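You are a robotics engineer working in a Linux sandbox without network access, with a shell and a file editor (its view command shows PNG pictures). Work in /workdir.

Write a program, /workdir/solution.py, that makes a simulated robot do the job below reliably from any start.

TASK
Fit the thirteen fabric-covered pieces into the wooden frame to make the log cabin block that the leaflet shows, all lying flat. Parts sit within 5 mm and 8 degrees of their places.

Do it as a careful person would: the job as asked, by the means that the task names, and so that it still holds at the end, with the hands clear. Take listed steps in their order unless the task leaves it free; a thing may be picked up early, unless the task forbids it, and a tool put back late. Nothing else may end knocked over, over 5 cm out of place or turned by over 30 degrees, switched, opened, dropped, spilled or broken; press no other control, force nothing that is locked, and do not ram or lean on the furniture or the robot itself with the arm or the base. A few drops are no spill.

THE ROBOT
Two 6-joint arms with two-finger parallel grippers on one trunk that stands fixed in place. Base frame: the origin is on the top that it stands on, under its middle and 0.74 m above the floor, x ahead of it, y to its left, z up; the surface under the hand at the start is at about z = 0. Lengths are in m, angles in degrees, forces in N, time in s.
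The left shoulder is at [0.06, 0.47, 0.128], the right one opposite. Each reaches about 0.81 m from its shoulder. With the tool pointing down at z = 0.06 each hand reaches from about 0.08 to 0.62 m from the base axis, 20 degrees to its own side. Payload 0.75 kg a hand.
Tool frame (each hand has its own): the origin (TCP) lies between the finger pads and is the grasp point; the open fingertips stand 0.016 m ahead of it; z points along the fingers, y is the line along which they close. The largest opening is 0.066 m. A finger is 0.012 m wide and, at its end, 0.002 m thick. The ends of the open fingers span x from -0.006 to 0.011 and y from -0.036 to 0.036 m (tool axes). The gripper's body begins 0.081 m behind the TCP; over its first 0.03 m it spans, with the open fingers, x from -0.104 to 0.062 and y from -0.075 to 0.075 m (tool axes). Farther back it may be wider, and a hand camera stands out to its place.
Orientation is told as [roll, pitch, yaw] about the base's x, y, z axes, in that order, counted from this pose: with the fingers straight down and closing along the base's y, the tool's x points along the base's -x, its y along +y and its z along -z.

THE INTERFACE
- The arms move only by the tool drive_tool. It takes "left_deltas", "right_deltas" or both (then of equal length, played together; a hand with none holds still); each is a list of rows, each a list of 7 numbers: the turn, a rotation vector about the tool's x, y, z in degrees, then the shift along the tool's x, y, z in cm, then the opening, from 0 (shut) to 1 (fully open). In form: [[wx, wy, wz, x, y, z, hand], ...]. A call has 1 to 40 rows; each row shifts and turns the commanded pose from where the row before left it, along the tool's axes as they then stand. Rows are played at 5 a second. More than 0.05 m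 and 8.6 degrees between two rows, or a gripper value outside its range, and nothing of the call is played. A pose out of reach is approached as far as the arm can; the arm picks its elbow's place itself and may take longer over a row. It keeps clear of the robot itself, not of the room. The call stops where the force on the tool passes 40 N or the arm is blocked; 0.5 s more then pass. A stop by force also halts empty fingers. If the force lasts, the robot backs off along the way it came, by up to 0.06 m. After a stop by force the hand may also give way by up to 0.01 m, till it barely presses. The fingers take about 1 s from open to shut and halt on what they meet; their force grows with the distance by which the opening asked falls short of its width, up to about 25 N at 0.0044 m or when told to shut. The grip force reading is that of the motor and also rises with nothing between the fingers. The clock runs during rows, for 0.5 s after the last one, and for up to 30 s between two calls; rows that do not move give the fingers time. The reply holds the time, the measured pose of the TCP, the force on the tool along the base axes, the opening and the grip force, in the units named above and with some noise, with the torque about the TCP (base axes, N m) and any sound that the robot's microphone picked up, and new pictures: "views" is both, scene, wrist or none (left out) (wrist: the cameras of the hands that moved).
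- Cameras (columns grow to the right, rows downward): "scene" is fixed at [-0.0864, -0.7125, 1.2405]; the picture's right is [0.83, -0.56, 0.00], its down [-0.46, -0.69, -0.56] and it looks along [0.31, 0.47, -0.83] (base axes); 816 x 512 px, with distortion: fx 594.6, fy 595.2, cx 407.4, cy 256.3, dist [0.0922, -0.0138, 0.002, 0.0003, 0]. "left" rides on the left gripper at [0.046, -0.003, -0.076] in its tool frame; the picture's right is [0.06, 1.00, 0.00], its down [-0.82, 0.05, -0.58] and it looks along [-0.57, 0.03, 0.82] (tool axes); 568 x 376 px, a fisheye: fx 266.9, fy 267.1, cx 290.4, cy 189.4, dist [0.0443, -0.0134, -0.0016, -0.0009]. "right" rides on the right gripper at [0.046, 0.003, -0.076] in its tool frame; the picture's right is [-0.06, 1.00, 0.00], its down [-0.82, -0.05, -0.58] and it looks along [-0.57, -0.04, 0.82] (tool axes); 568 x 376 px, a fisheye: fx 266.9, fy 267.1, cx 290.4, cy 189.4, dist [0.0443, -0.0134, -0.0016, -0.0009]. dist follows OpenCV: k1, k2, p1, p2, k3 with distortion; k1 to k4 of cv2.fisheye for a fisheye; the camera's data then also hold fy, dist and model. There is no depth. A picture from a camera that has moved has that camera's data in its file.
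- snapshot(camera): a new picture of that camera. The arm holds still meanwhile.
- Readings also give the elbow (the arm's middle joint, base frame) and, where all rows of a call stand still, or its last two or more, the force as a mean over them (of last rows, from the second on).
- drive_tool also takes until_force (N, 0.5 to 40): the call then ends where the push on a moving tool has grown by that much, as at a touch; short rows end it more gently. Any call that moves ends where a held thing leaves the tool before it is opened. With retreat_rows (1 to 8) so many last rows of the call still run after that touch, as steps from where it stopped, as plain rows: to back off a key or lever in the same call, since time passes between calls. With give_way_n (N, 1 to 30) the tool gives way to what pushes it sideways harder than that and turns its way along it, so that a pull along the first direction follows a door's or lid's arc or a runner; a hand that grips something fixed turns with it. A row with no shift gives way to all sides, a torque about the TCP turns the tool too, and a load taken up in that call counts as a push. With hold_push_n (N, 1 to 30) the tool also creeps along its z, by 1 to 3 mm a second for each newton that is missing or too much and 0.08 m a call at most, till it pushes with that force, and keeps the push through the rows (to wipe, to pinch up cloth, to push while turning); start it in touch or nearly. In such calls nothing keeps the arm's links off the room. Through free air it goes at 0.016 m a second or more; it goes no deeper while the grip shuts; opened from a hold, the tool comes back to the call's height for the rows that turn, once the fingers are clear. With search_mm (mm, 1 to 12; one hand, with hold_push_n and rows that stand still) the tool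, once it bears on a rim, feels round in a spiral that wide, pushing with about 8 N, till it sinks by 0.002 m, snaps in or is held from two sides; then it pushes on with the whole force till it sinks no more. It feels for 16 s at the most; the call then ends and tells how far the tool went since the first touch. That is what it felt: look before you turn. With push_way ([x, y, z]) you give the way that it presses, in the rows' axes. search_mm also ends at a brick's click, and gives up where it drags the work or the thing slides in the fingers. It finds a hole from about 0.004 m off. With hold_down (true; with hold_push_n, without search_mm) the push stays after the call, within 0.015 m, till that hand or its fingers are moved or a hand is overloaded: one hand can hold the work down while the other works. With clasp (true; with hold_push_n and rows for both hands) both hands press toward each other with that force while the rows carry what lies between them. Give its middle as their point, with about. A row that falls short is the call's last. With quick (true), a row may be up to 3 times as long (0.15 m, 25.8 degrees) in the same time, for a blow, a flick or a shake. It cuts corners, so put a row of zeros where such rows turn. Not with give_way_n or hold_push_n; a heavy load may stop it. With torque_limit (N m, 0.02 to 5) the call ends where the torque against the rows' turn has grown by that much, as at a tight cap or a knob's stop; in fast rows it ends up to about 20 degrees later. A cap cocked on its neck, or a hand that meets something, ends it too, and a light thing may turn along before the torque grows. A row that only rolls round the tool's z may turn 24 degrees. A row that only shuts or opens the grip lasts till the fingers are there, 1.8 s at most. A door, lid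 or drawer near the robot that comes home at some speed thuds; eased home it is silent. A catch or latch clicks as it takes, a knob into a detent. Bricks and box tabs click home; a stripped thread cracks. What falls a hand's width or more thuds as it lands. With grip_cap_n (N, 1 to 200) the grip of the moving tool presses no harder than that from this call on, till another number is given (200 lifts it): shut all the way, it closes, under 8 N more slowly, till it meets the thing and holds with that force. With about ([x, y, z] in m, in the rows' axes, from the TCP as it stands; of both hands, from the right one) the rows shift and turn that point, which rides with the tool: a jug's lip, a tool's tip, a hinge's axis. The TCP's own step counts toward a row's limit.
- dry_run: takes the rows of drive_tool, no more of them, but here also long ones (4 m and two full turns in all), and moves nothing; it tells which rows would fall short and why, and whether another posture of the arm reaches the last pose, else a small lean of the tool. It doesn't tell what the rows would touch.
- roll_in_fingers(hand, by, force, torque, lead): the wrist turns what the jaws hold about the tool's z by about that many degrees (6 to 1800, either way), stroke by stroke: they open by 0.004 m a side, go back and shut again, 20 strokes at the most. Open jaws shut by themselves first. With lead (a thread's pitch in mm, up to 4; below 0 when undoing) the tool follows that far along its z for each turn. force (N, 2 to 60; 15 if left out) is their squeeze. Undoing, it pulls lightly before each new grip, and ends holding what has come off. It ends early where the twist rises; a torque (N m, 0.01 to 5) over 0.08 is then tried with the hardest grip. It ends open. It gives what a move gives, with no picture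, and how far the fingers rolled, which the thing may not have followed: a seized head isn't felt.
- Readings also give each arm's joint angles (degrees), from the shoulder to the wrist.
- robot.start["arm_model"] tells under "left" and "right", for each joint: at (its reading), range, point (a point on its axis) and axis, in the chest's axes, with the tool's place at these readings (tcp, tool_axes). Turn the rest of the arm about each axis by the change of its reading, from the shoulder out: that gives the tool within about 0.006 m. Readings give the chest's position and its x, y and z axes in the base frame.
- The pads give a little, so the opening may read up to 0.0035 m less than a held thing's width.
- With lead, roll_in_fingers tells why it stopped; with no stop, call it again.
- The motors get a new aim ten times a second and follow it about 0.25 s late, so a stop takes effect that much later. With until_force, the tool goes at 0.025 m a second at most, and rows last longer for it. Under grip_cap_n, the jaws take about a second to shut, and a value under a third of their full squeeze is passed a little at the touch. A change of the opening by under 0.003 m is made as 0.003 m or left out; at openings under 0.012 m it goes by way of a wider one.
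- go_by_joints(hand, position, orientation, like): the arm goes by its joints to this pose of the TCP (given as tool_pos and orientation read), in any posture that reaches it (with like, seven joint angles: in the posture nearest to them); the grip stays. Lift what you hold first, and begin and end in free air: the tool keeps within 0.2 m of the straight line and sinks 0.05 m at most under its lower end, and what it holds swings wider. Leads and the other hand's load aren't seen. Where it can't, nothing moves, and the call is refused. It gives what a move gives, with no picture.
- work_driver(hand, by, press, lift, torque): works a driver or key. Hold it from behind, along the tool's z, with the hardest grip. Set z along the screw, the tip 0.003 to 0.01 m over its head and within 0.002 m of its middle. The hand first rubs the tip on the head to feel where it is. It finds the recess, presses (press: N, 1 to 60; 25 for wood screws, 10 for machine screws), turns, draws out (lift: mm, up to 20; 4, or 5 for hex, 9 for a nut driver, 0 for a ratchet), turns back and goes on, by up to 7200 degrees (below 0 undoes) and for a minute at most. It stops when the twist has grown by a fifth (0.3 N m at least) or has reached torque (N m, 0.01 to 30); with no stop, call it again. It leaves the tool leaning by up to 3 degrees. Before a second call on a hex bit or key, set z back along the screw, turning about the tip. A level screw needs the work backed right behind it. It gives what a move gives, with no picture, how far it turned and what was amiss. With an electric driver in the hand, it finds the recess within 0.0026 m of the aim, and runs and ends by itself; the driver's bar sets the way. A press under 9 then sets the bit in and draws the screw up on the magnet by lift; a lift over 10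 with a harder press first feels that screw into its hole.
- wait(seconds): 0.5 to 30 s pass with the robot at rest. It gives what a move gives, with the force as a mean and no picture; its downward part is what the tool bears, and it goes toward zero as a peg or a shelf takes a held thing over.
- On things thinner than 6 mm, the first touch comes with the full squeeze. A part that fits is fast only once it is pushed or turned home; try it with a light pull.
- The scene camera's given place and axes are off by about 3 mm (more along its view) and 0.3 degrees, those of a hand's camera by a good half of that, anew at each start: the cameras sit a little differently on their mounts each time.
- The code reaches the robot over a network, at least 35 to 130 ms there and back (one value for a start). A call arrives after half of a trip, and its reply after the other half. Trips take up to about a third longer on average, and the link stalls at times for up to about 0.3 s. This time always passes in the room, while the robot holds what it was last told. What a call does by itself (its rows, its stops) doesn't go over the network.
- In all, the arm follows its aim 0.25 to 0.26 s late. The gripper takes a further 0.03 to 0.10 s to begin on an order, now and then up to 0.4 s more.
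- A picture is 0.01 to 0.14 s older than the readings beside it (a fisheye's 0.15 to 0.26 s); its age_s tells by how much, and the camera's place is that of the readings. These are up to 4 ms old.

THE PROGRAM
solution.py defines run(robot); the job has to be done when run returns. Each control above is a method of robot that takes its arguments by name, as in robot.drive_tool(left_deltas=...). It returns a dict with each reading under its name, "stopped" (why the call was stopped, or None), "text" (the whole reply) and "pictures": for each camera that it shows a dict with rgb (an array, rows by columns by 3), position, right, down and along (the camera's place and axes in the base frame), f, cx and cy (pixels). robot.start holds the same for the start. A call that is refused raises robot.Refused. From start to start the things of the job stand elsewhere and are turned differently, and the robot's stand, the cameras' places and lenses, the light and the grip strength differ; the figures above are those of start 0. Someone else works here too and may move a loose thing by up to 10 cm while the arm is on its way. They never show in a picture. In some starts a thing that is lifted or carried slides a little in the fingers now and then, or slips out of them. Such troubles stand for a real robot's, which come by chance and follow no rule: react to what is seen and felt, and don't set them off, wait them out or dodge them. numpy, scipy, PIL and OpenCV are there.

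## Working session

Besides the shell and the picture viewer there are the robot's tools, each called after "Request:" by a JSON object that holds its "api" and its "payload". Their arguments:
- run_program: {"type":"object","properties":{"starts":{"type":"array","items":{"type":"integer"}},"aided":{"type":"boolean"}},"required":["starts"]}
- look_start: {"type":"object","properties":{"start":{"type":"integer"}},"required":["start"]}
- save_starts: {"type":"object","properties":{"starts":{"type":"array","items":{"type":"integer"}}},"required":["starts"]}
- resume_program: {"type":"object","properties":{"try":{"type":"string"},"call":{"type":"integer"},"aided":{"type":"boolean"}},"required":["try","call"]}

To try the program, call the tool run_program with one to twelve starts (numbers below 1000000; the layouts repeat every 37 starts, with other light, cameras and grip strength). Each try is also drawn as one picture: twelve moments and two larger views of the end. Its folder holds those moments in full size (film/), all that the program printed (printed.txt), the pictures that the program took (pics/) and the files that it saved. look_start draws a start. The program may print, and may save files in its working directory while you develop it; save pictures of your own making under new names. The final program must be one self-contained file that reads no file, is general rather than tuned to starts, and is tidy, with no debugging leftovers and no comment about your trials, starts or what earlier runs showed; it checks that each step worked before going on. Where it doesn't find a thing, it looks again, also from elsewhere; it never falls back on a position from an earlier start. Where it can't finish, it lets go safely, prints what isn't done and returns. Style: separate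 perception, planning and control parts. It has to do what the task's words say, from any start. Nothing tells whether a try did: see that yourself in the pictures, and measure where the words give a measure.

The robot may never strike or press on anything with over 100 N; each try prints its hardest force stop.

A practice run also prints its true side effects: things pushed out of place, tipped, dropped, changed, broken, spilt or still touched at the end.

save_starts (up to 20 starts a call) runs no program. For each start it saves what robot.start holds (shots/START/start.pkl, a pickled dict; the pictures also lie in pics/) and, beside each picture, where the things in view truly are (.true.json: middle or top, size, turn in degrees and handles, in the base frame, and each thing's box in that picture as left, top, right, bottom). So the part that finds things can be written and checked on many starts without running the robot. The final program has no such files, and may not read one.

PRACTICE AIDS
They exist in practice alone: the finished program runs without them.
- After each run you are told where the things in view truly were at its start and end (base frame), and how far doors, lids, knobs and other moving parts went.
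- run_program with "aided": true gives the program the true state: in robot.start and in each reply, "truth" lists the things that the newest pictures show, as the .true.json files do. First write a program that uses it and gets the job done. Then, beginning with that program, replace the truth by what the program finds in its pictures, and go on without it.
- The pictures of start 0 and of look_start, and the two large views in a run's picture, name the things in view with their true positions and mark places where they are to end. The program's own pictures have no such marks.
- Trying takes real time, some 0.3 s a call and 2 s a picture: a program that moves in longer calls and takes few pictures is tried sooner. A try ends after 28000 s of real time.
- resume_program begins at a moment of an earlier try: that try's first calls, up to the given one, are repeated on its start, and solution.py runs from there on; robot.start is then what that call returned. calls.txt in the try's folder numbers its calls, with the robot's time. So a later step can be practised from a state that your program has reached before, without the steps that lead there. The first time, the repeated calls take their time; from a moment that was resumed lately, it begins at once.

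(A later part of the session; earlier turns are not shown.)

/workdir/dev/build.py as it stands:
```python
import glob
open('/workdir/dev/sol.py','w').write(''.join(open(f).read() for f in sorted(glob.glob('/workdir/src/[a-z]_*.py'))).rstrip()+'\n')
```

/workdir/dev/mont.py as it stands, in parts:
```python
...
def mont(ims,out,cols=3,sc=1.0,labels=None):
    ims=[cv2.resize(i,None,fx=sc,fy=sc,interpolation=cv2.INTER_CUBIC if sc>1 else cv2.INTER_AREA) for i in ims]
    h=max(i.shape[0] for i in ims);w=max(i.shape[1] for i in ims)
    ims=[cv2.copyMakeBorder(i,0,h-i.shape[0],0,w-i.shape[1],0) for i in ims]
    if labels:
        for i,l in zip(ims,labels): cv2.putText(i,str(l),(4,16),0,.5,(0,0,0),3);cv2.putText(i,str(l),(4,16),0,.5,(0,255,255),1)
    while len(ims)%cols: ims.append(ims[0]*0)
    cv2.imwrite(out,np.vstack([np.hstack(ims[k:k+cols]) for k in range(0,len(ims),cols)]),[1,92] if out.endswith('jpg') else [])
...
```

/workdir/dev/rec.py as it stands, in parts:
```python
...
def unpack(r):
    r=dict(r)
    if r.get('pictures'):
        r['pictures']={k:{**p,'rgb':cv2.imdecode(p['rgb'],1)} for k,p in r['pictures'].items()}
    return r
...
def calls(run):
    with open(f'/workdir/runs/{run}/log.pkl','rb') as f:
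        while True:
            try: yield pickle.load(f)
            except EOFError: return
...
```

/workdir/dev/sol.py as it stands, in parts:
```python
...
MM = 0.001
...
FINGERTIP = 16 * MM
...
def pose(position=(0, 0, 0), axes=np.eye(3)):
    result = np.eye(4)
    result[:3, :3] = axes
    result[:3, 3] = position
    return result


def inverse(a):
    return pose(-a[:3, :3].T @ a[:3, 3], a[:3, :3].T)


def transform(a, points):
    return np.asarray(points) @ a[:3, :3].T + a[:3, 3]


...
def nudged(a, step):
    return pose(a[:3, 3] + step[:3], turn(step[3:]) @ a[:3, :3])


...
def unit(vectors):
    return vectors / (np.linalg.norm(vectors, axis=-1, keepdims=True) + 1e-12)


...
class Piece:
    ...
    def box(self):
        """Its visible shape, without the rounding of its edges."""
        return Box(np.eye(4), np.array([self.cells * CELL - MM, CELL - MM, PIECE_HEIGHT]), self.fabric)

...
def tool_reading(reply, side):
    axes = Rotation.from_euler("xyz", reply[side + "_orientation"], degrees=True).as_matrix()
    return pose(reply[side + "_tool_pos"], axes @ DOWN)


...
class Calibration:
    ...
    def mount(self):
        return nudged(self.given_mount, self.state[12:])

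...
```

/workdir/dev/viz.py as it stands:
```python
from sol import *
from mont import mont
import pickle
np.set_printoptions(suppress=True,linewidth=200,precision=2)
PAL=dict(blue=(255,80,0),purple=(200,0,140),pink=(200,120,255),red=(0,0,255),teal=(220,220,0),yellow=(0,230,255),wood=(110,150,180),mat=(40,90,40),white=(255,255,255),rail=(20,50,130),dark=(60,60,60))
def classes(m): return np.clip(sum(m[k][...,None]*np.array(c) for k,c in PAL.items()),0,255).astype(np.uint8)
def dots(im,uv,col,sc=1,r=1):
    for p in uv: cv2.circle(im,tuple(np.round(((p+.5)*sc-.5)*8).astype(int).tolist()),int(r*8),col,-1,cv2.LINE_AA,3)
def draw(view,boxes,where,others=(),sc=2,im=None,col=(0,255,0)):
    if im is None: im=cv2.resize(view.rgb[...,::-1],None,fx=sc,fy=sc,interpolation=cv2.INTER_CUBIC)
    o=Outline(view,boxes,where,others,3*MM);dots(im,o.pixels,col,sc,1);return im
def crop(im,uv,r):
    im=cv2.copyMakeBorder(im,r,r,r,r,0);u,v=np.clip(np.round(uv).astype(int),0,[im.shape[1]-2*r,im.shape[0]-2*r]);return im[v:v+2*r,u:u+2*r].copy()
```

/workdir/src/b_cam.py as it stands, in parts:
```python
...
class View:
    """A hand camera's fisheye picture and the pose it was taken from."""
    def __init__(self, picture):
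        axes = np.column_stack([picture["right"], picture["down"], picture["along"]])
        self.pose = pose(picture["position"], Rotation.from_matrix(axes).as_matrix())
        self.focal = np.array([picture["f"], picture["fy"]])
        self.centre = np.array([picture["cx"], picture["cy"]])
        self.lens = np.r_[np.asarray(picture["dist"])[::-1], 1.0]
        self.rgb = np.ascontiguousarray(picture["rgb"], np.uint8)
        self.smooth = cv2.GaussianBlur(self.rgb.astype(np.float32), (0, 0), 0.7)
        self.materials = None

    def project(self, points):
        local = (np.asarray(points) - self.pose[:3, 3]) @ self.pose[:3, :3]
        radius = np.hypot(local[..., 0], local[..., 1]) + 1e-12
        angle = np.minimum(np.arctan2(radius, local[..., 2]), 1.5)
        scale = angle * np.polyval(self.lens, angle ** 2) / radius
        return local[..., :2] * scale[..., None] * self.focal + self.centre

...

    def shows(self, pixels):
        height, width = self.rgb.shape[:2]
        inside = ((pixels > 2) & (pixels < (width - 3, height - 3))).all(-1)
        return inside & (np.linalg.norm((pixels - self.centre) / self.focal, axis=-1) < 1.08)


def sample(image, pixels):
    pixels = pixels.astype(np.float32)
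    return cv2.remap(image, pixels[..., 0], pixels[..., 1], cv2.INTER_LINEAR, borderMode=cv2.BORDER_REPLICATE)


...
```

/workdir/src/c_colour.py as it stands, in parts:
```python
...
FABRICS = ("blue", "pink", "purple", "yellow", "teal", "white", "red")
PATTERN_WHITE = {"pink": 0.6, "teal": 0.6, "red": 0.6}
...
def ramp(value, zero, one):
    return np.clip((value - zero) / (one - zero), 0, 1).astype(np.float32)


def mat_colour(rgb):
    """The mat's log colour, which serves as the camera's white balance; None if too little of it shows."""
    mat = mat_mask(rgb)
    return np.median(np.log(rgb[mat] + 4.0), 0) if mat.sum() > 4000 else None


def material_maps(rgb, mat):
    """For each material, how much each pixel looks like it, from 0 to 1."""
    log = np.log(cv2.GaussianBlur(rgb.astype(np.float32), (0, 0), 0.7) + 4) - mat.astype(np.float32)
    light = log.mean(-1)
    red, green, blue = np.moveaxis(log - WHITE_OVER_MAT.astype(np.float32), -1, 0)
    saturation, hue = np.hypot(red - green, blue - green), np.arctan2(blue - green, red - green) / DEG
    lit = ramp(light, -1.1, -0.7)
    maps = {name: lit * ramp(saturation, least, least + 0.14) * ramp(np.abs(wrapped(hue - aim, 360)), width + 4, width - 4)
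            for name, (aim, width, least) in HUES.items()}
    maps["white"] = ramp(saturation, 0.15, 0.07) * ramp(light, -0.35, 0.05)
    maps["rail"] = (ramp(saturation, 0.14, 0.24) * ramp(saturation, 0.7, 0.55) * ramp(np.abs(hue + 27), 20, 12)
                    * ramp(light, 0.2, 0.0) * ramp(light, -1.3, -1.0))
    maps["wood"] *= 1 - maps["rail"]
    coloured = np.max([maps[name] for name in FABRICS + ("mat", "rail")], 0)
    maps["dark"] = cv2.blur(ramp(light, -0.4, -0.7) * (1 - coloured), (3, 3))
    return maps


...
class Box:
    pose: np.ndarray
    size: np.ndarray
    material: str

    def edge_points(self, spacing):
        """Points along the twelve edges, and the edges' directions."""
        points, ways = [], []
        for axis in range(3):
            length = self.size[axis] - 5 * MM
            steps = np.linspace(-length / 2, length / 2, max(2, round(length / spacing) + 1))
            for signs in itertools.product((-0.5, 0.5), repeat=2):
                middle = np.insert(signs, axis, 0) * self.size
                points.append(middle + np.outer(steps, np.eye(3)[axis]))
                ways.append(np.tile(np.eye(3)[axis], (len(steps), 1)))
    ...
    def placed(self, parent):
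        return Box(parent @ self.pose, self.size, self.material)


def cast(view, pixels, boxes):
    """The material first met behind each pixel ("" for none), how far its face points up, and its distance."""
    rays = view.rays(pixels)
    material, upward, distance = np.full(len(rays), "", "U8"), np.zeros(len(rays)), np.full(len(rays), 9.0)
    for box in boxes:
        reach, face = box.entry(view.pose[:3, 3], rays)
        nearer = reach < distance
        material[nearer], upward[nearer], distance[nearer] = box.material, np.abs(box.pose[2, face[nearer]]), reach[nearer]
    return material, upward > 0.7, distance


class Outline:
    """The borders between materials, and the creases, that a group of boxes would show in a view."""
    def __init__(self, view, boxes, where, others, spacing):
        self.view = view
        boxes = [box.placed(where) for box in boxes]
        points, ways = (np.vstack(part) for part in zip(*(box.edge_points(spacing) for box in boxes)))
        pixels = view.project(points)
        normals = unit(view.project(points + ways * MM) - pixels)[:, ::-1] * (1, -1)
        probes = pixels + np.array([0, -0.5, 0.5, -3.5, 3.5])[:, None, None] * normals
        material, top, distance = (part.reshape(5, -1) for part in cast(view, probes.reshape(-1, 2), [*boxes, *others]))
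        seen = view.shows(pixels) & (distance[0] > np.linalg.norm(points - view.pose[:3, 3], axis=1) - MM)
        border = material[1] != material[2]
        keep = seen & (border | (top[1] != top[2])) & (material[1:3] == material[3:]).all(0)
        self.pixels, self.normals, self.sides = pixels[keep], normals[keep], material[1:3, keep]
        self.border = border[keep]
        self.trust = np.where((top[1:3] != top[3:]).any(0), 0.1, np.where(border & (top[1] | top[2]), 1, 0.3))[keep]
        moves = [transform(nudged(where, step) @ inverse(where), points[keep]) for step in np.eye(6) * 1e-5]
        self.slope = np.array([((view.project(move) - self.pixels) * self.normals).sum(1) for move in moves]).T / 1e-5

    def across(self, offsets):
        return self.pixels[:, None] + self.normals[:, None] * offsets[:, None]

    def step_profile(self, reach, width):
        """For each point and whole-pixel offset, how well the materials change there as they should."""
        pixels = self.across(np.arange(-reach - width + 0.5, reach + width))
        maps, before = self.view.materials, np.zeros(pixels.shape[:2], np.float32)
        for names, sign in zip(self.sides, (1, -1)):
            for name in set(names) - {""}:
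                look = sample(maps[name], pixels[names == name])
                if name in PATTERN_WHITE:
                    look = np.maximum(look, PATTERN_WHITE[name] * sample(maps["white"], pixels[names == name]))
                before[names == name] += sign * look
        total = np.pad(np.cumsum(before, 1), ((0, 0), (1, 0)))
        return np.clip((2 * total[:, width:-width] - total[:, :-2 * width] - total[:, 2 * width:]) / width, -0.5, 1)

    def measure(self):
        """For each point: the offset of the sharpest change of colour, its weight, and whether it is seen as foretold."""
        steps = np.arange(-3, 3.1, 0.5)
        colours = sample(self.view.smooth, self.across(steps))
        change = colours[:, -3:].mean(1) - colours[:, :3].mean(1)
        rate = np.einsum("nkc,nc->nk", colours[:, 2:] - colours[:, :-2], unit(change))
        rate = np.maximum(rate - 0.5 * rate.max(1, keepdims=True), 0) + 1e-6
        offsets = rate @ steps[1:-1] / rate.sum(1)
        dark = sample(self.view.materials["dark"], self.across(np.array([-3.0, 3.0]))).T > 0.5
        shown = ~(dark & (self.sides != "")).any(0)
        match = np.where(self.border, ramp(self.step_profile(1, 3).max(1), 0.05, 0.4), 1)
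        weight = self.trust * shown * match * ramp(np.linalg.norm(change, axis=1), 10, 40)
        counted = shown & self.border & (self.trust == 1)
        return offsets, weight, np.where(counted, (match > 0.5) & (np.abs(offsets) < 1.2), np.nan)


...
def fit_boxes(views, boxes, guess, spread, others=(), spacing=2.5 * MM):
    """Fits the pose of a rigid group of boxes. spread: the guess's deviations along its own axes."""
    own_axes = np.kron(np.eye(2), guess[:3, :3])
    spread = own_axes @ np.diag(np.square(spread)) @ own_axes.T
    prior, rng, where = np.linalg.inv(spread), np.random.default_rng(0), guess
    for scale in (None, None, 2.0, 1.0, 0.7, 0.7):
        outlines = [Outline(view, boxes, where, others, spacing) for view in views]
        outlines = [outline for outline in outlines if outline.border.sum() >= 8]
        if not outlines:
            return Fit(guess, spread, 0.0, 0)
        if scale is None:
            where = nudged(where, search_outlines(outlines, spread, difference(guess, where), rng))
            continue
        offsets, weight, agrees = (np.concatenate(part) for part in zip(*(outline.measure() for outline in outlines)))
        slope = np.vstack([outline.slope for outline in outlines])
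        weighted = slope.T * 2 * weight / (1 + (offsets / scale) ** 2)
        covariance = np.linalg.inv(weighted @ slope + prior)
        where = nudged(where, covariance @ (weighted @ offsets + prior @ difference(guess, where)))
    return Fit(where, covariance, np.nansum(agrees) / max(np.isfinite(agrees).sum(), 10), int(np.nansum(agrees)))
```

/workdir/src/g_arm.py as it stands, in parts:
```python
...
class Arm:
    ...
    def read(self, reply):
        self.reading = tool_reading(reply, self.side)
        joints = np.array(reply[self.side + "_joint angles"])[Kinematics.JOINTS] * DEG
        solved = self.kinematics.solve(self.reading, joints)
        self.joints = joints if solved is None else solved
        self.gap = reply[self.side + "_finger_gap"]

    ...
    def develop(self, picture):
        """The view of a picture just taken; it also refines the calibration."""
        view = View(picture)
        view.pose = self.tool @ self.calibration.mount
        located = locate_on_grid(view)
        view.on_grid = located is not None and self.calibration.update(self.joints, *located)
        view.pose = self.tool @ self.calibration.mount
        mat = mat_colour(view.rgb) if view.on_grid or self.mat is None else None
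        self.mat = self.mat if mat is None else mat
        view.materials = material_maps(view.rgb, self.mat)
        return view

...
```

View /workdir/v/a.png

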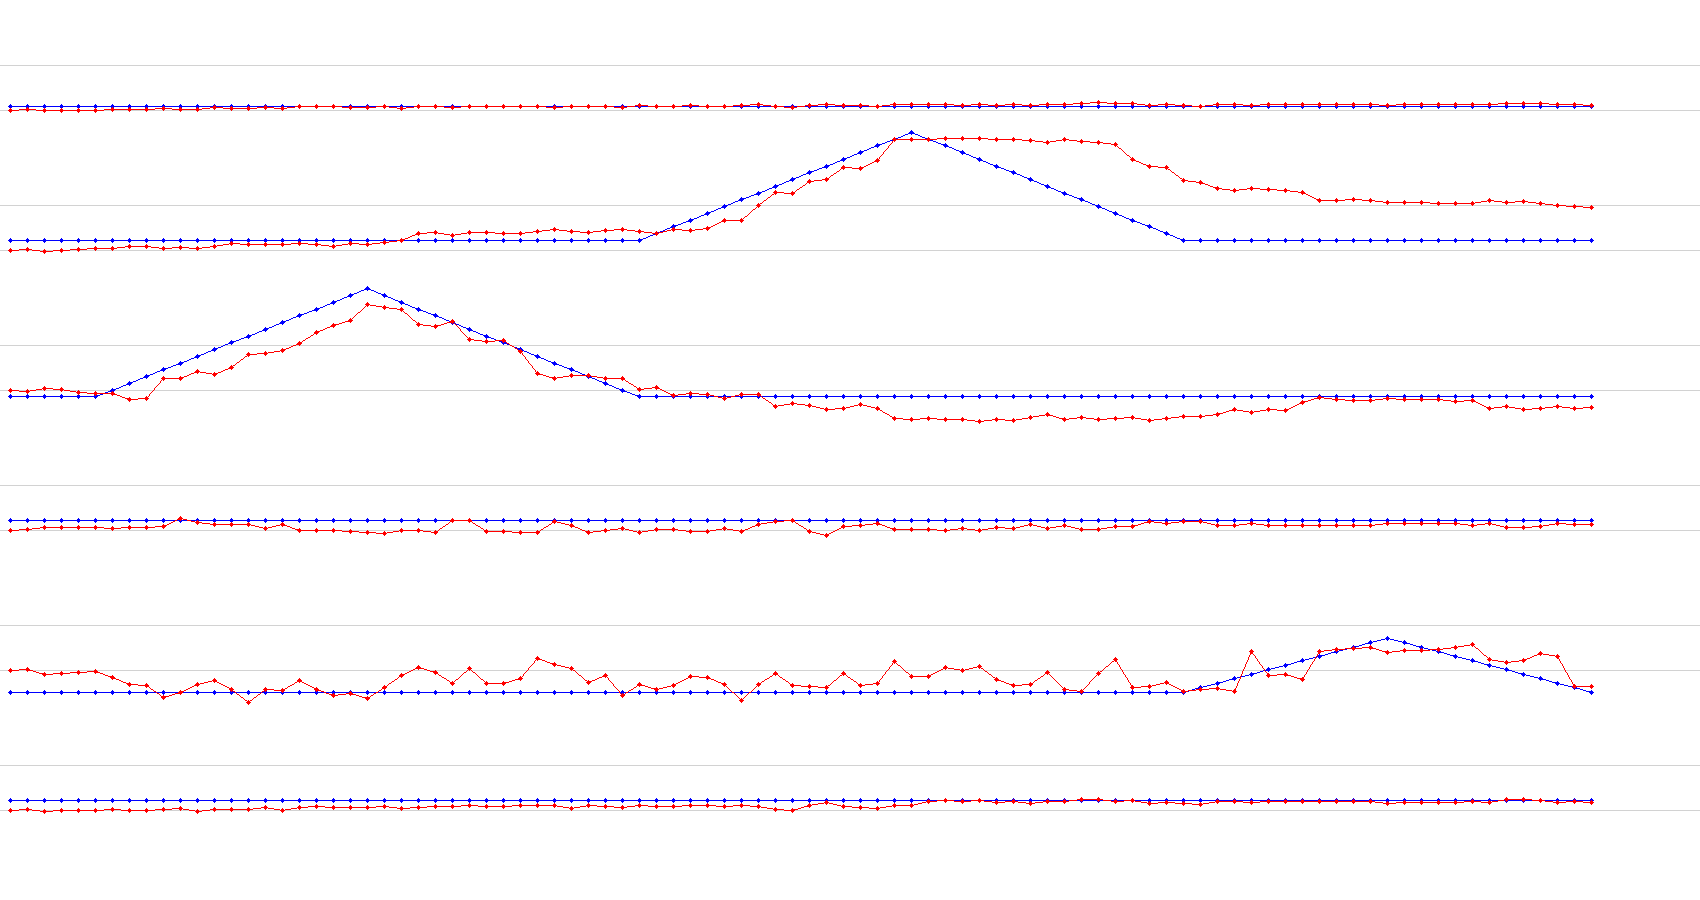

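```bash
cd /workdir
cd src; python3 - <<'E'
s=open('c_colour.py').read()
s=s.replace('''    size: np.ndarray
    material: str

''','''    size: np.ndarray
    material: str
    marks: np.ndarray = None

''',1)
s=s.replace('''return Box(parent @ self.pose, self.size, self.material)''','''return Box(parent @ self.pose, self.size, self.material, self.marks)''')
s=s.replace('''def cast(view, pixels, boxes):
    """The material first met behind each pixel ("" for none), how far its face points up, and its distance."""
    rays = view.rays(pixels)
    material, upward, distance = np.full(len(rays), "", "U8")''','''def pattern_marks(view, box):
    """Where the print on a box's top changes colour: points, and steps of 1 mm toward its main colour, in the box's axes."""
    pitch = 0.5 * MM
    x, y = (np.arange(-half + MM, half - MM, pitch) for half in box.size[:2] / 2)
    points = np.stack(np.broadcast_arrays(x[None], y[:, None], box.size[2] / 2), -1)
    pixels = view.project(transform(box.pose, points))
    colour, main = sample(view.smooth, pixels), cv2.GaussianBlur(sample(view.materials[box.material], pixels), (0, 0), 1.5)
    rise = np.dstack([cv2.Sobel(main, cv2.CV_32F, *order) for order in ((1, 0), (0, 1))] + [0 * main])
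    edges = (cv2.Canny(colour.astype(np.uint8), 40, 80) > 0) & (np.linalg.norm(rise, axis=-1) > 0.7) & view.shows(pixels)
    edges[:3] = edges[-3:] = edges[:, :3] = edges[:, -3:] = False
    marks = np.stack([points[edges], unit(rise[edges]) * MM], 1)
    return marks[np.random.default_rng(0).permutation(len(marks))[:int(box.size[0] / MM)]]


def cast(view, pixels, boxes):
    """The material first met behind each pixel, whether its face points up, and its distance."""
    rays = view.rays(pixels)
    material, upward, distance = np.full(len(rays), "mat", "U8")''')
a=s.index('        self.pixels, self.normals, self.sides = pixels[keep]');b=s.index('    def across(')
s=s[:a]+'''        trust = np.where((top[1:3] != top[3:]).any(0), 0.1, np.where(border & (top[1] | top[2]), 1, 0.3))
        parts = [(points[keep], normals[keep], material[1:3, keep].T, trust[keep], np.zeros(keep.sum(), bool))]
        parts += [self.printed(box) for box in boxes if box.marks is not None]
        points, self.normals, self.sides, self.trust, self.is_mark = (np.concatenate(part) for part in zip(*parts))
        self.pixels, self.border = view.project(points), self.sides[:, 0] != self.sides[:, 1]
        moves = [transform(nudged(where, step) @ inverse(where), points) for step in np.eye(6) * 1e-5]
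        self.slope = np.array([((view.project(move) - self.pixels) * self.normals).sum(1) for move in moves]).T / 1e-5

    def printed(self, box):
        points, steps = box.marks[:, 0], box.marks[:, 1]
        pixels, inward, beside = (self.view.project(transform(box.pose, points + step)) for step in (0, steps, np.cross(Z, steps)))
        normals = unit(beside - pixels)[:, ::-1] * (1, -1)
        scale = ((pixels - inward) * normals).sum(1)
        keep = self.view.shows(pixels) & (np.abs(scale) > 0.9)
        count = keep.sum()
        return (transform(box.pose, points[keep]), (normals * np.sign(scale)[:, None])[keep],
                np.tile([box.material, ""], (count, 1)), np.ones(count), np.ones(count, bool))

'''+s[b:]
s=s.replace('''        for names, sign in zip(self.sides, (1, -1)):
            for name in set(names) - {""}:
                look = sample(maps[name], pixels[names == name])
                if name in PATTERN_WHITE:
                    look = np.maximum(look, PATTERN_WHITE[name] * sample(maps["white"], pixels[names == name]))
                before[names == name] += sign * look
''','''        white = sample(maps["white"], pixels) * ~self.is_mark[:, None]
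        for names, sign in zip(self.sides.T, (1, -1)):
            for name in set(names) - {""}:
                rows = names == name
                before[rows] += sign * np.maximum(sample(maps[name], pixels[rows]), PATTERN_WHITE.get(name, 0) * white[rows])
''')
s=s.replace('''        dark = sample(self.view.materials["dark"], self.across(np.array([-3.0, 3.0]))).T > 0.5
        shown = ~(dark & (self.sides != "")).any(0)
''','')
s=s.replace("self.trust * shown * match","self.trust * match").replace("counted = shown & self.border","counted = self.border")
s=s.replace('''    coloured = np.max([maps[name] for name in FABRICS + ("mat", "rail")], 0)
    maps["dark"] = cv2.blur(ramp(light, -0.4, -0.7) * (1 - coloured), (3, 3))
''','')
s=s.replace('''        outlines = [Outline(view, boxes, where, others, spacing) for view in views]''','''        around = [box.placed(where @ inverse(guess)) for box in others]
        outlines = [Outline(view, boxes, where, around, spacing) for view in views]''')
open('c_colour.py','w').write(s)
s=open('b_cam.py').read()
a=s.index('    def shows');b=s.index('def sample')
s=s[:a]+'''    def mask_fingers(self, mount, gap):
        """Marks what the fingers hide. mount: the camera's pose in the tool's axes."""
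        height, width = self.rgb.shape[:2]
        pixels = np.dstack(np.meshgrid(np.arange(0, width, 2), np.arange(0, height, 2)))
        rays, (x, y, z) = self.rays(pixels) @ self.pose[:3, :3] @ mount[:3, :3].T, mount[:3, 3]
        behind = np.maximum(-rays[..., 0], 1e-3)
        near_side, far_side = (np.abs(y + rays[..., 1] * (x - face) / behind) - gap / 2 for face in (7 * MM, -9 * MM))
        depth = z + rays[..., 2] * (x - 7 * MM) / behind
        fingers = (far_side > -1.5 * MM) & (depth < FINGERTIP + 5 * MM - 0.62 * np.clip(near_side, 0, 55 * MM))
        rim = np.linalg.norm((pixels - self.centre) / self.focal, axis=-1) > 1.08
        self.open = cv2.resize((~(fingers | rim)).astype(np.uint8), (width, height), interpolation=cv2.INTER_NEAREST)
        self.open[:3] = self.open[-3:] = self.open[:, :3] = self.open[:, -3:] = 0

    def shows(self, pixels):
        column, row = (np.clip(np.rint(pixels[..., k]), 0, self.open.shape[1 - k] - 1).astype(int) for k in (0, 1))
        return self.open[row, column] > 0


'''+s[b:]
s=s.replace("self.materials = None\n","self.materials = self.open = None\n")
open('b_cam.py','w').write(s)
s=open('g_arm.py').read()
s=s.replace('''        mat = mat_colour(view.rgb) if''','''        view.mask_fingers(self.calibration.mount, self.gap)
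        mat = mat_colour(view.rgb) if''')
open('g_arm.py','w').write(s)
E
cd ../dev; python3 build.py; cat > t10.py <<'E'
from viz import *
import rec
ims=[];R=list(rec.calls('009_start0'));st=R[0][2];gap={}
for n,(name,kw,r) in enumerate(R):
    if 'clock' in r: last=r
    if n in(25,40,56,145,156,170):
        r=rec.unpack(r);side=kw['camera'];v=View(r['pictures'][side]);v.mask_fingers(inverse(tool_reading(last,side))@v.pose,last[side+'_finger_gap'])
        im=v.rgb[...,::-1].copy();im[v.open==0]=im[v.open==0]//2+(0,0,100);ims.append(im)
mont(ims,'/workdir/v/a.jpg',3,1)
E
python3 t10.py
```

```text
(no output)
```

View /workdir/v/a.jpg

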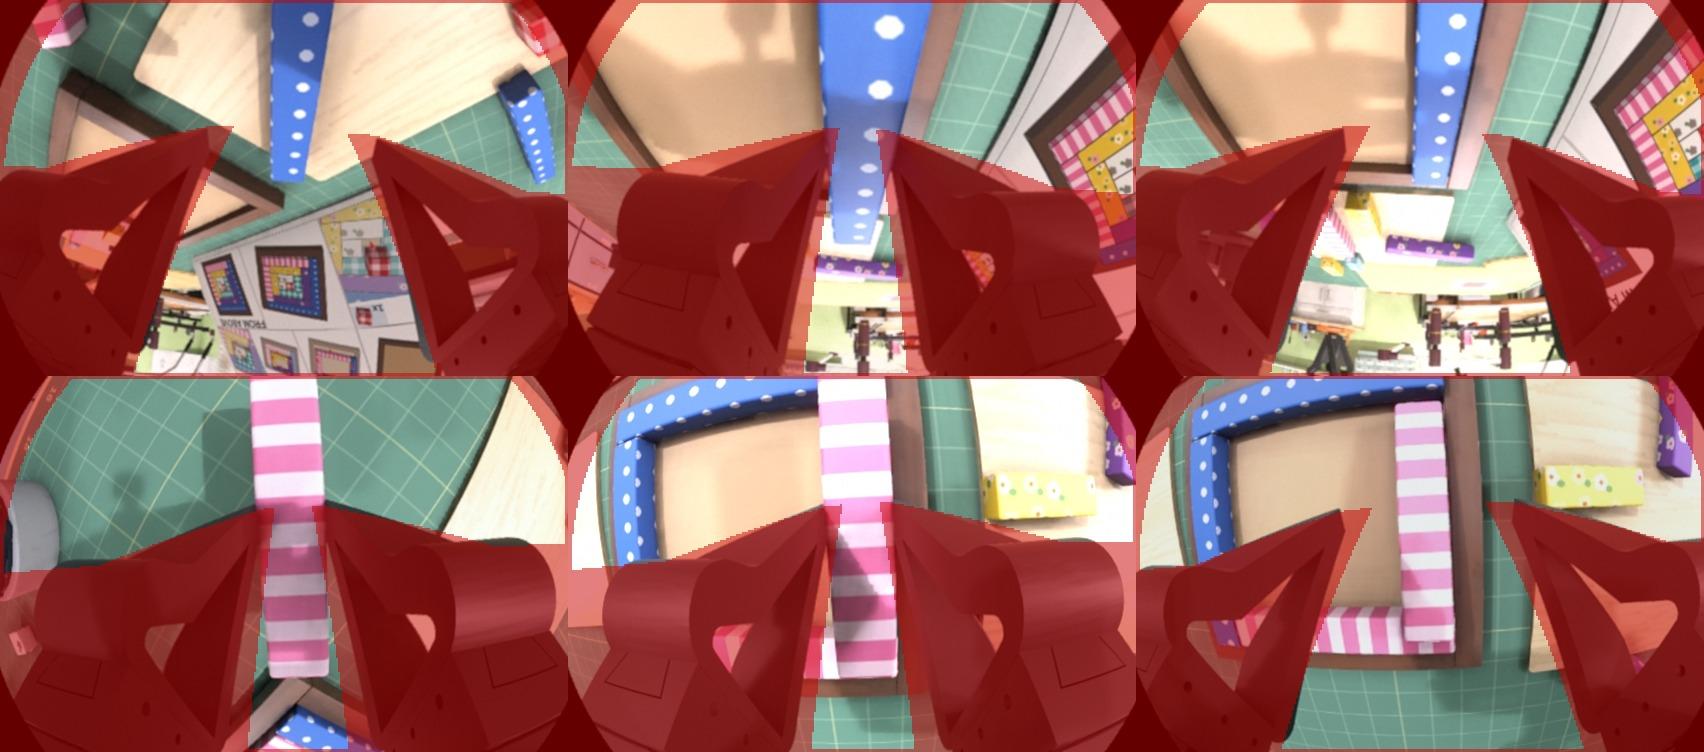

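```bash
cd /workdir; wc -l src/*.py dev/*.py; cat src/a_geom.py src/b_cam.py
```

```text
    94 src/a_geom.py
   152 src/b_cam.py
   204 src/c_colour.py
    55 src/d_block.py
   118 src/e_model.py
   133 src/f_plan.py
   139 src/g_arm.py
   135 src/h_job.py
    21 dev/an1.py
    14 dev/an2.py
    27 dev/an3.py
    14 dev/an4.py
    24 dev/an5.py
    32 dev/an6.py
     2 dev/build.py
    35 dev/cam.py
     8 dev/common.py
     7 dev/data.py
    44 dev/dims.py
    15 dev/dims2.py
    26 dev/e1.py
    50 dev/exp1.py
    16 dev/exp2.py
    43 dev/explib.py
    70 dev/grid.py
    22 dev/kin.py
    11 dev/m1.py
    12 dev/mont.py
    47 dev/rec.py
  1030 dev/sol.py
    24 dev/t1.py
     9 dev/t10.py
    24 dev/t2.py
     6 dev/t3.py
    35 dev/t4.py
    37 dev/t5.py
    16 dev/t6.py
     8 dev/t7.py
    12 dev/t8.py
    11 dev/t9.py
    13 dev/viz.py
  2795 total
"""Fits the thirteen pieces of a log cabin block into their frame.

All poses are 4x4 matrices in the axes of the cutting mat's printed grid. The
hand cameras locate themselves on that grid, which corrects the arms' readings.
"""
import itertools
from dataclasses import dataclass

import cv2
import numpy as np
from scipy.spatial import cKDTree
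from scipy.spatial.transform import Rotation

MM = 0.001
DEG = np.pi / 180
X, Y, Z = np.eye(3)

GRID_PITCH = 25.4 * MM
GRID_HEIGHT = 0.6 * MM
CELL = 25 * MM
PIECE_HEIGHT = 20 * MM
BOARD_HEIGHT = 6 * MM
FRAME_OUTER = 211 * MM
FRAME_INNER = 176 * MM
FRAME_HEIGHT = 20 * MM
FRAME_FLOOR = 10 * MM
FINGERTIP = 16 * MM
FULL_OPENING = 66 * MM


# ---------------------------------------------------------------------------
# Geometry
# ---------------------------------------------------------------------------

def turn(vector):
    return cv2.Rodrigues(np.asarray(vector, float))[0]


def turn_vector(matrix):
    return Rotation.from_matrix(matrix).as_rotvec()


def pose(position=(0, 0, 0), axes=np.eye(3)):
    result = np.eye(4)
    result[:3, :3] = axes
    result[:3, 3] = position
    return result


def inverse(a):
    return pose(-a[:3, :3].T @ a[:3, 3], a[:3, :3].T)


def transform(a, points):
    return np.asarray(points) @ a[:3, :3].T + a[:3, 3]


def difference(a, b):
    """The shift and the turn, along the common axes, that take pose b to pose a."""
    return np.r_[a[:3, 3] - b[:3, 3], turn_vector(a[:3, :3] @ b[:3, :3].T)]


def nudged(a, step):
    return pose(a[:3, 3] + step[:3], turn(step[3:]) @ a[:3, :3])


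def shifted(a, shift):
    return pose(a[:3, 3] + shift, a[:3, :3])


def at_height(a, height):
    return shifted(a, Z * (height - a[2, 3]))


def flat_pose(x, y, z, yaw):
    return pose((x, y, z), turn(Z * yaw))


def yaw_of(a):
    return np.arctan2(a[1, 0], a[0, 0])


def tilt_of(a):
    return np.arccos(min(1.0, abs(a[2, 2])))


def wrapped(value, period=2 * np.pi):
    return (value + period / 2) % period - period / 2


def unit(vectors):
    return vectors / (np.linalg.norm(vectors, axis=-1, keepdims=True) + 1e-12)


# ---------------------------------------------------------------------------
# Perception: cameras and the mat's grid
# ---------------------------------------------------------------------------

class View:
    """A hand camera's fisheye picture and the pose it was taken from."""

    def __init__(self, picture):
        axes = np.column_stack([picture["right"], picture["down"], picture["along"]])
        self.pose = pose(picture["position"], Rotation.from_matrix(axes).as_matrix())
        self.focal = np.array([picture["f"], picture["fy"]])
        self.centre = np.array([picture["cx"], picture["cy"]])
        self.lens = np.r_[np.asarray(picture["dist"])[::-1], 1.0]
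        self.rgb = np.ascontiguousarray(picture["rgb"], np.uint8)
        self.smooth = cv2.GaussianBlur(self.rgb.astype(np.float32), (0, 0), 0.7)
        self.materials = self.open = None

    def project(self, points):
        local = (np.asarray(points) - self.pose[:3, 3]) @ self.pose[:3, :3]
        radius = np.hypot(local[..., 0], local[..., 1]) + 1e-12
        angle = np.minimum(np.arctan2(radius, local[..., 2]), 1.5)
        scale = angle * np.polyval(self.lens, angle ** 2) / radius
        return local[..., :2] * scale[..., None] * self.focal + self.centre

    def rays(self, pixels):
        plane = (np.asarray(pixels, float) - self.centre) / self.focal
        radius = np.linalg.norm(plane, axis=-1, keepdims=True) + 1e-12
        angle = radius
        for _ in range(6):
            angle = radius / np.polyval(self.lens, angle ** 2)
        local = np.concatenate([plane * np.sin(angle) / radius, np.cos(angle)], -1)
        return local @ self.pose[:3, :3].T

    def mask_fingers(self, mount, gap):
        """Marks what the fingers hide. mount: the camera's pose in the tool's axes."""
        height, width = self.rgb.shape[:2]
        pixels = np.dstack(np.meshgrid(np.arange(0, width, 2), np.arange(0, height, 2)))
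        rays, (x, y, z) = self.rays(pixels) @ self.pose[:3, :3] @ mount[:3, :3].T, mount[:3, 3]
        behind = np.maximum(-rays[..., 0], 1e-3)
        near_side, far_side = (np.abs(y + rays[..., 1] * (x - face) / behind) - gap / 2 for face in (7 * MM, -9 * MM))
        depth = z + rays[..., 2] * (x - 7 * MM) / behind
        fingers = (far_side > -1.5 * MM) & (depth < FINGERTIP + 5 * MM - 0.62 * np.clip(near_side, 0, 55 * MM))
        rim = np.linalg.norm((pixels - self.centre) / self.focal, axis=-1) > 1.08
        self.open = cv2.resize((~(fingers | rim)).astype(np.uint8), (width, height), interpolation=cv2.INTER_NEAREST)
        self.open[:3] = self.open[-3:] = self.open[:, :3] = self.open[:, -3:] = 0

    def shows(self, pixels):
        column, row = (np.clip(np.rint(pixels[..., k]), 0, self.open.shape[1 - k] - 1).astype(int) for k in (0, 1))
        return self.open[row, column] > 0


def sample(image, pixels):
    pixels = pixels.astype(np.float32)
    return cv2.remap(image, pixels[..., 0], pixels[..., 1], cv2.INTER_LINEAR, borderMode=cv2.BORDER_REPLICATE)


def mat_mask(rgb):
    red, green, blue = np.moveaxis(cv2.medianBlur(rgb, 7) + np.float32(4), -1, 0)
    mat = (green > 1.12 * red) & (green > 1.04 * blue) & (green > 40)
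    return cv2.erode(mat.astype(np.uint8), np.ones((5, 5), np.uint8)) > 0


def grid_line_points(rgb):
    """Pixels on the mat's printed lines, and each line's direction there."""
    light = cv2.GaussianBlur(np.log(rgb[..., :2].sum(-1, np.float32) + 8), (0, 0), 1.2)
    gx, gy = (cv2.Sobel(light, cv2.CV_32F, *order) / 8 for order in ((1, 0), (0, 1)))
    xx, yy, xy = (cv2.Sobel(light, cv2.CV_32F, *order) / 4 for order in ((2, 0), (0, 2), (1, 1)))
    spread = np.hypot((xx - yy) / 2, xy)
    across, along = (xx + yy) / 2 - spread, (xx + yy) / 2 + spread
    angle = 0.5 * np.arctan2(-2 * xy, yy - xx)
    normal = np.dstack([np.cos(angle), np.sin(angle)])
    crest = -normal * ((gx * normal[..., 0] + gy * normal[..., 1]) / np.minimum(across, -1e-6))[..., None]
    ridge = mat_mask(rgb) & (across < -0.004) & (np.abs(along) < -0.4 * across) & (np.abs(crest).max(-1) <= 0.5)
    ridge[:4] = ridge[-4:] = ridge[:, :4] = ridge[:, -4:] = False
    pixels = np.argwhere(ridge)[:, ::-1] + crest[ridge]
    if len(pixels) < 100:
        return pixels[:0], pixels[:0]
    weight = (ridge * -across).astype(np.float32)
    cos, sin = (cv2.GaussianBlur(weight * f(2 * angle), (0, 0), 2)[ridge] for f in (np.cos, np.sin))
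    angle = 0.5 * np.arctan2(sin, cos)
    way = np.c_[-np.sin(angle), np.cos(angle)]
    tree = cKDTree(pixels)
    straight, ends = np.ones(len(pixels), bool), []
    for reach in (6, -6):
        miss, other = tree.query(pixels + reach * way)
        straight &= (miss < 1.2) & (np.abs((way[other] * way).sum(1)) > 0.95)
        ends.append(pixels[other])
    return pixels[straight], unit(ends[0] - ends[1])[straight]


def square_to_grid(planes):
    """The turn that lays the lines' viewing planes along x and y, and the axis that crosses each line."""
    total = np.eye(3)
    for scale in (0.12, 0.08, 0.05, 0.035, 0.025, 0.02, 0.02):
        normals = planes @ total.T
        crossing = (np.abs(normals[:, 1]) > np.abs(normals[:, 0])).astype(int)
        way = np.eye(3)[1 - crossing]
        miss, slope = (normals * way).sum(1), np.cross(normals, way)
        weighted = slope.T / (1 + (miss / scale) ** 2) ** 2
        total = turn(-np.linalg.solve(weighted @ slope + 0.05 * np.eye(3), weighted @ miss)) @ total
    return total, crossing, np.abs(miss) < 0.12


def grid_phase(rays, crossing, height):
    """The tilt and the position at which the lines repeat most nearly at the grid's pitch."""
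    thin = slice(None, None, max(1, len(rays) // 300))
    rays, crossing = rays[thin], crossing[thin]
    heights = height + np.arange(-20, 20, 2) * MM
    best = (-1, None, None)
    for tilt in itertools.product(np.arange(-1.6, 1.7, 0.8) * DEG, repeat=2):
        tilted = turn(np.r_[tilt, 0])
        turned = rays @ tilted.T
        slope = turned[np.arange(len(rays)), crossing] / -turned[:, 2]
        waves = np.exp(2j * np.pi / GRID_PITCH * np.outer(heights, slope)) @ np.eye(2)[crossing]
        strength = np.abs(waves).sum(1)
        k = strength.argmax()
        if strength[k] > best[0]:
            best = strength[k], tilted, np.r_[-np.angle(waves[k]) / (2 * np.pi) * GRID_PITCH, heights[k]]
    return best[1:]


def locate_on_grid(view):
    """The camera's pose and its covariance, in the grid cell nearest to view.pose; None if the grid is unclear."""
    pixels, way = grid_line_points(view.rgb)
    rays = view.rays(pixels)
    steep = rays[:, 2] < -0.45
    if steep.sum() < 100:
        return None
    rays = rays[steep]
    total, crossing, fits = square_to_grid(unit(np.cross(rays, view.rays(pixels + way / 2)[steep])))
    rays, crossing = rays[fits], crossing[fits]
    if len(rays) < 100:
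        return None
    tilt, place = grid_phase(rays @ total.T, crossing, view.pose[2, 3])
    total, index = tilt @ total, np.arange(len(rays))
    for scale in (3, 2, 1.2, 0.8, 0.6, 0.5, 0.5, 0.5):
        turned = rays @ total.T
        reach = -place[2] / turned[:, 2:]
        line = np.round((place + turned * reach)[index, crossing] / GRID_PITCH) * GRID_PITCH
        planes = unit(np.eye(3)[crossing] * place[2] + np.outer(line - place[crossing], Z))
        miss = (planes * turned).sum(1) * view.focal[0]
        slope = np.c_[planes / reach, np.cross(turned, planes)] * view.focal[0]
        weighted = slope.T / (1 + (miss / scale) ** 2) ** 2
        information = weighted @ slope + 1e-3 * np.eye(6)
        step = -np.linalg.solve(information, weighted @ miss)
        place, total = place + step[:3], turn(step[3:]) @ total
    if np.mean(np.abs(miss) < 0.8) < 0.78:
        return None
    place[:2] = view.pose[:2, 3] + wrapped(place[:2] - view.pose[:2, 3], GRID_PITCH)
    return pose(place + Z * GRID_HEIGHT, total @ view.pose[:3, :3]), np.linalg.inv(information)
```

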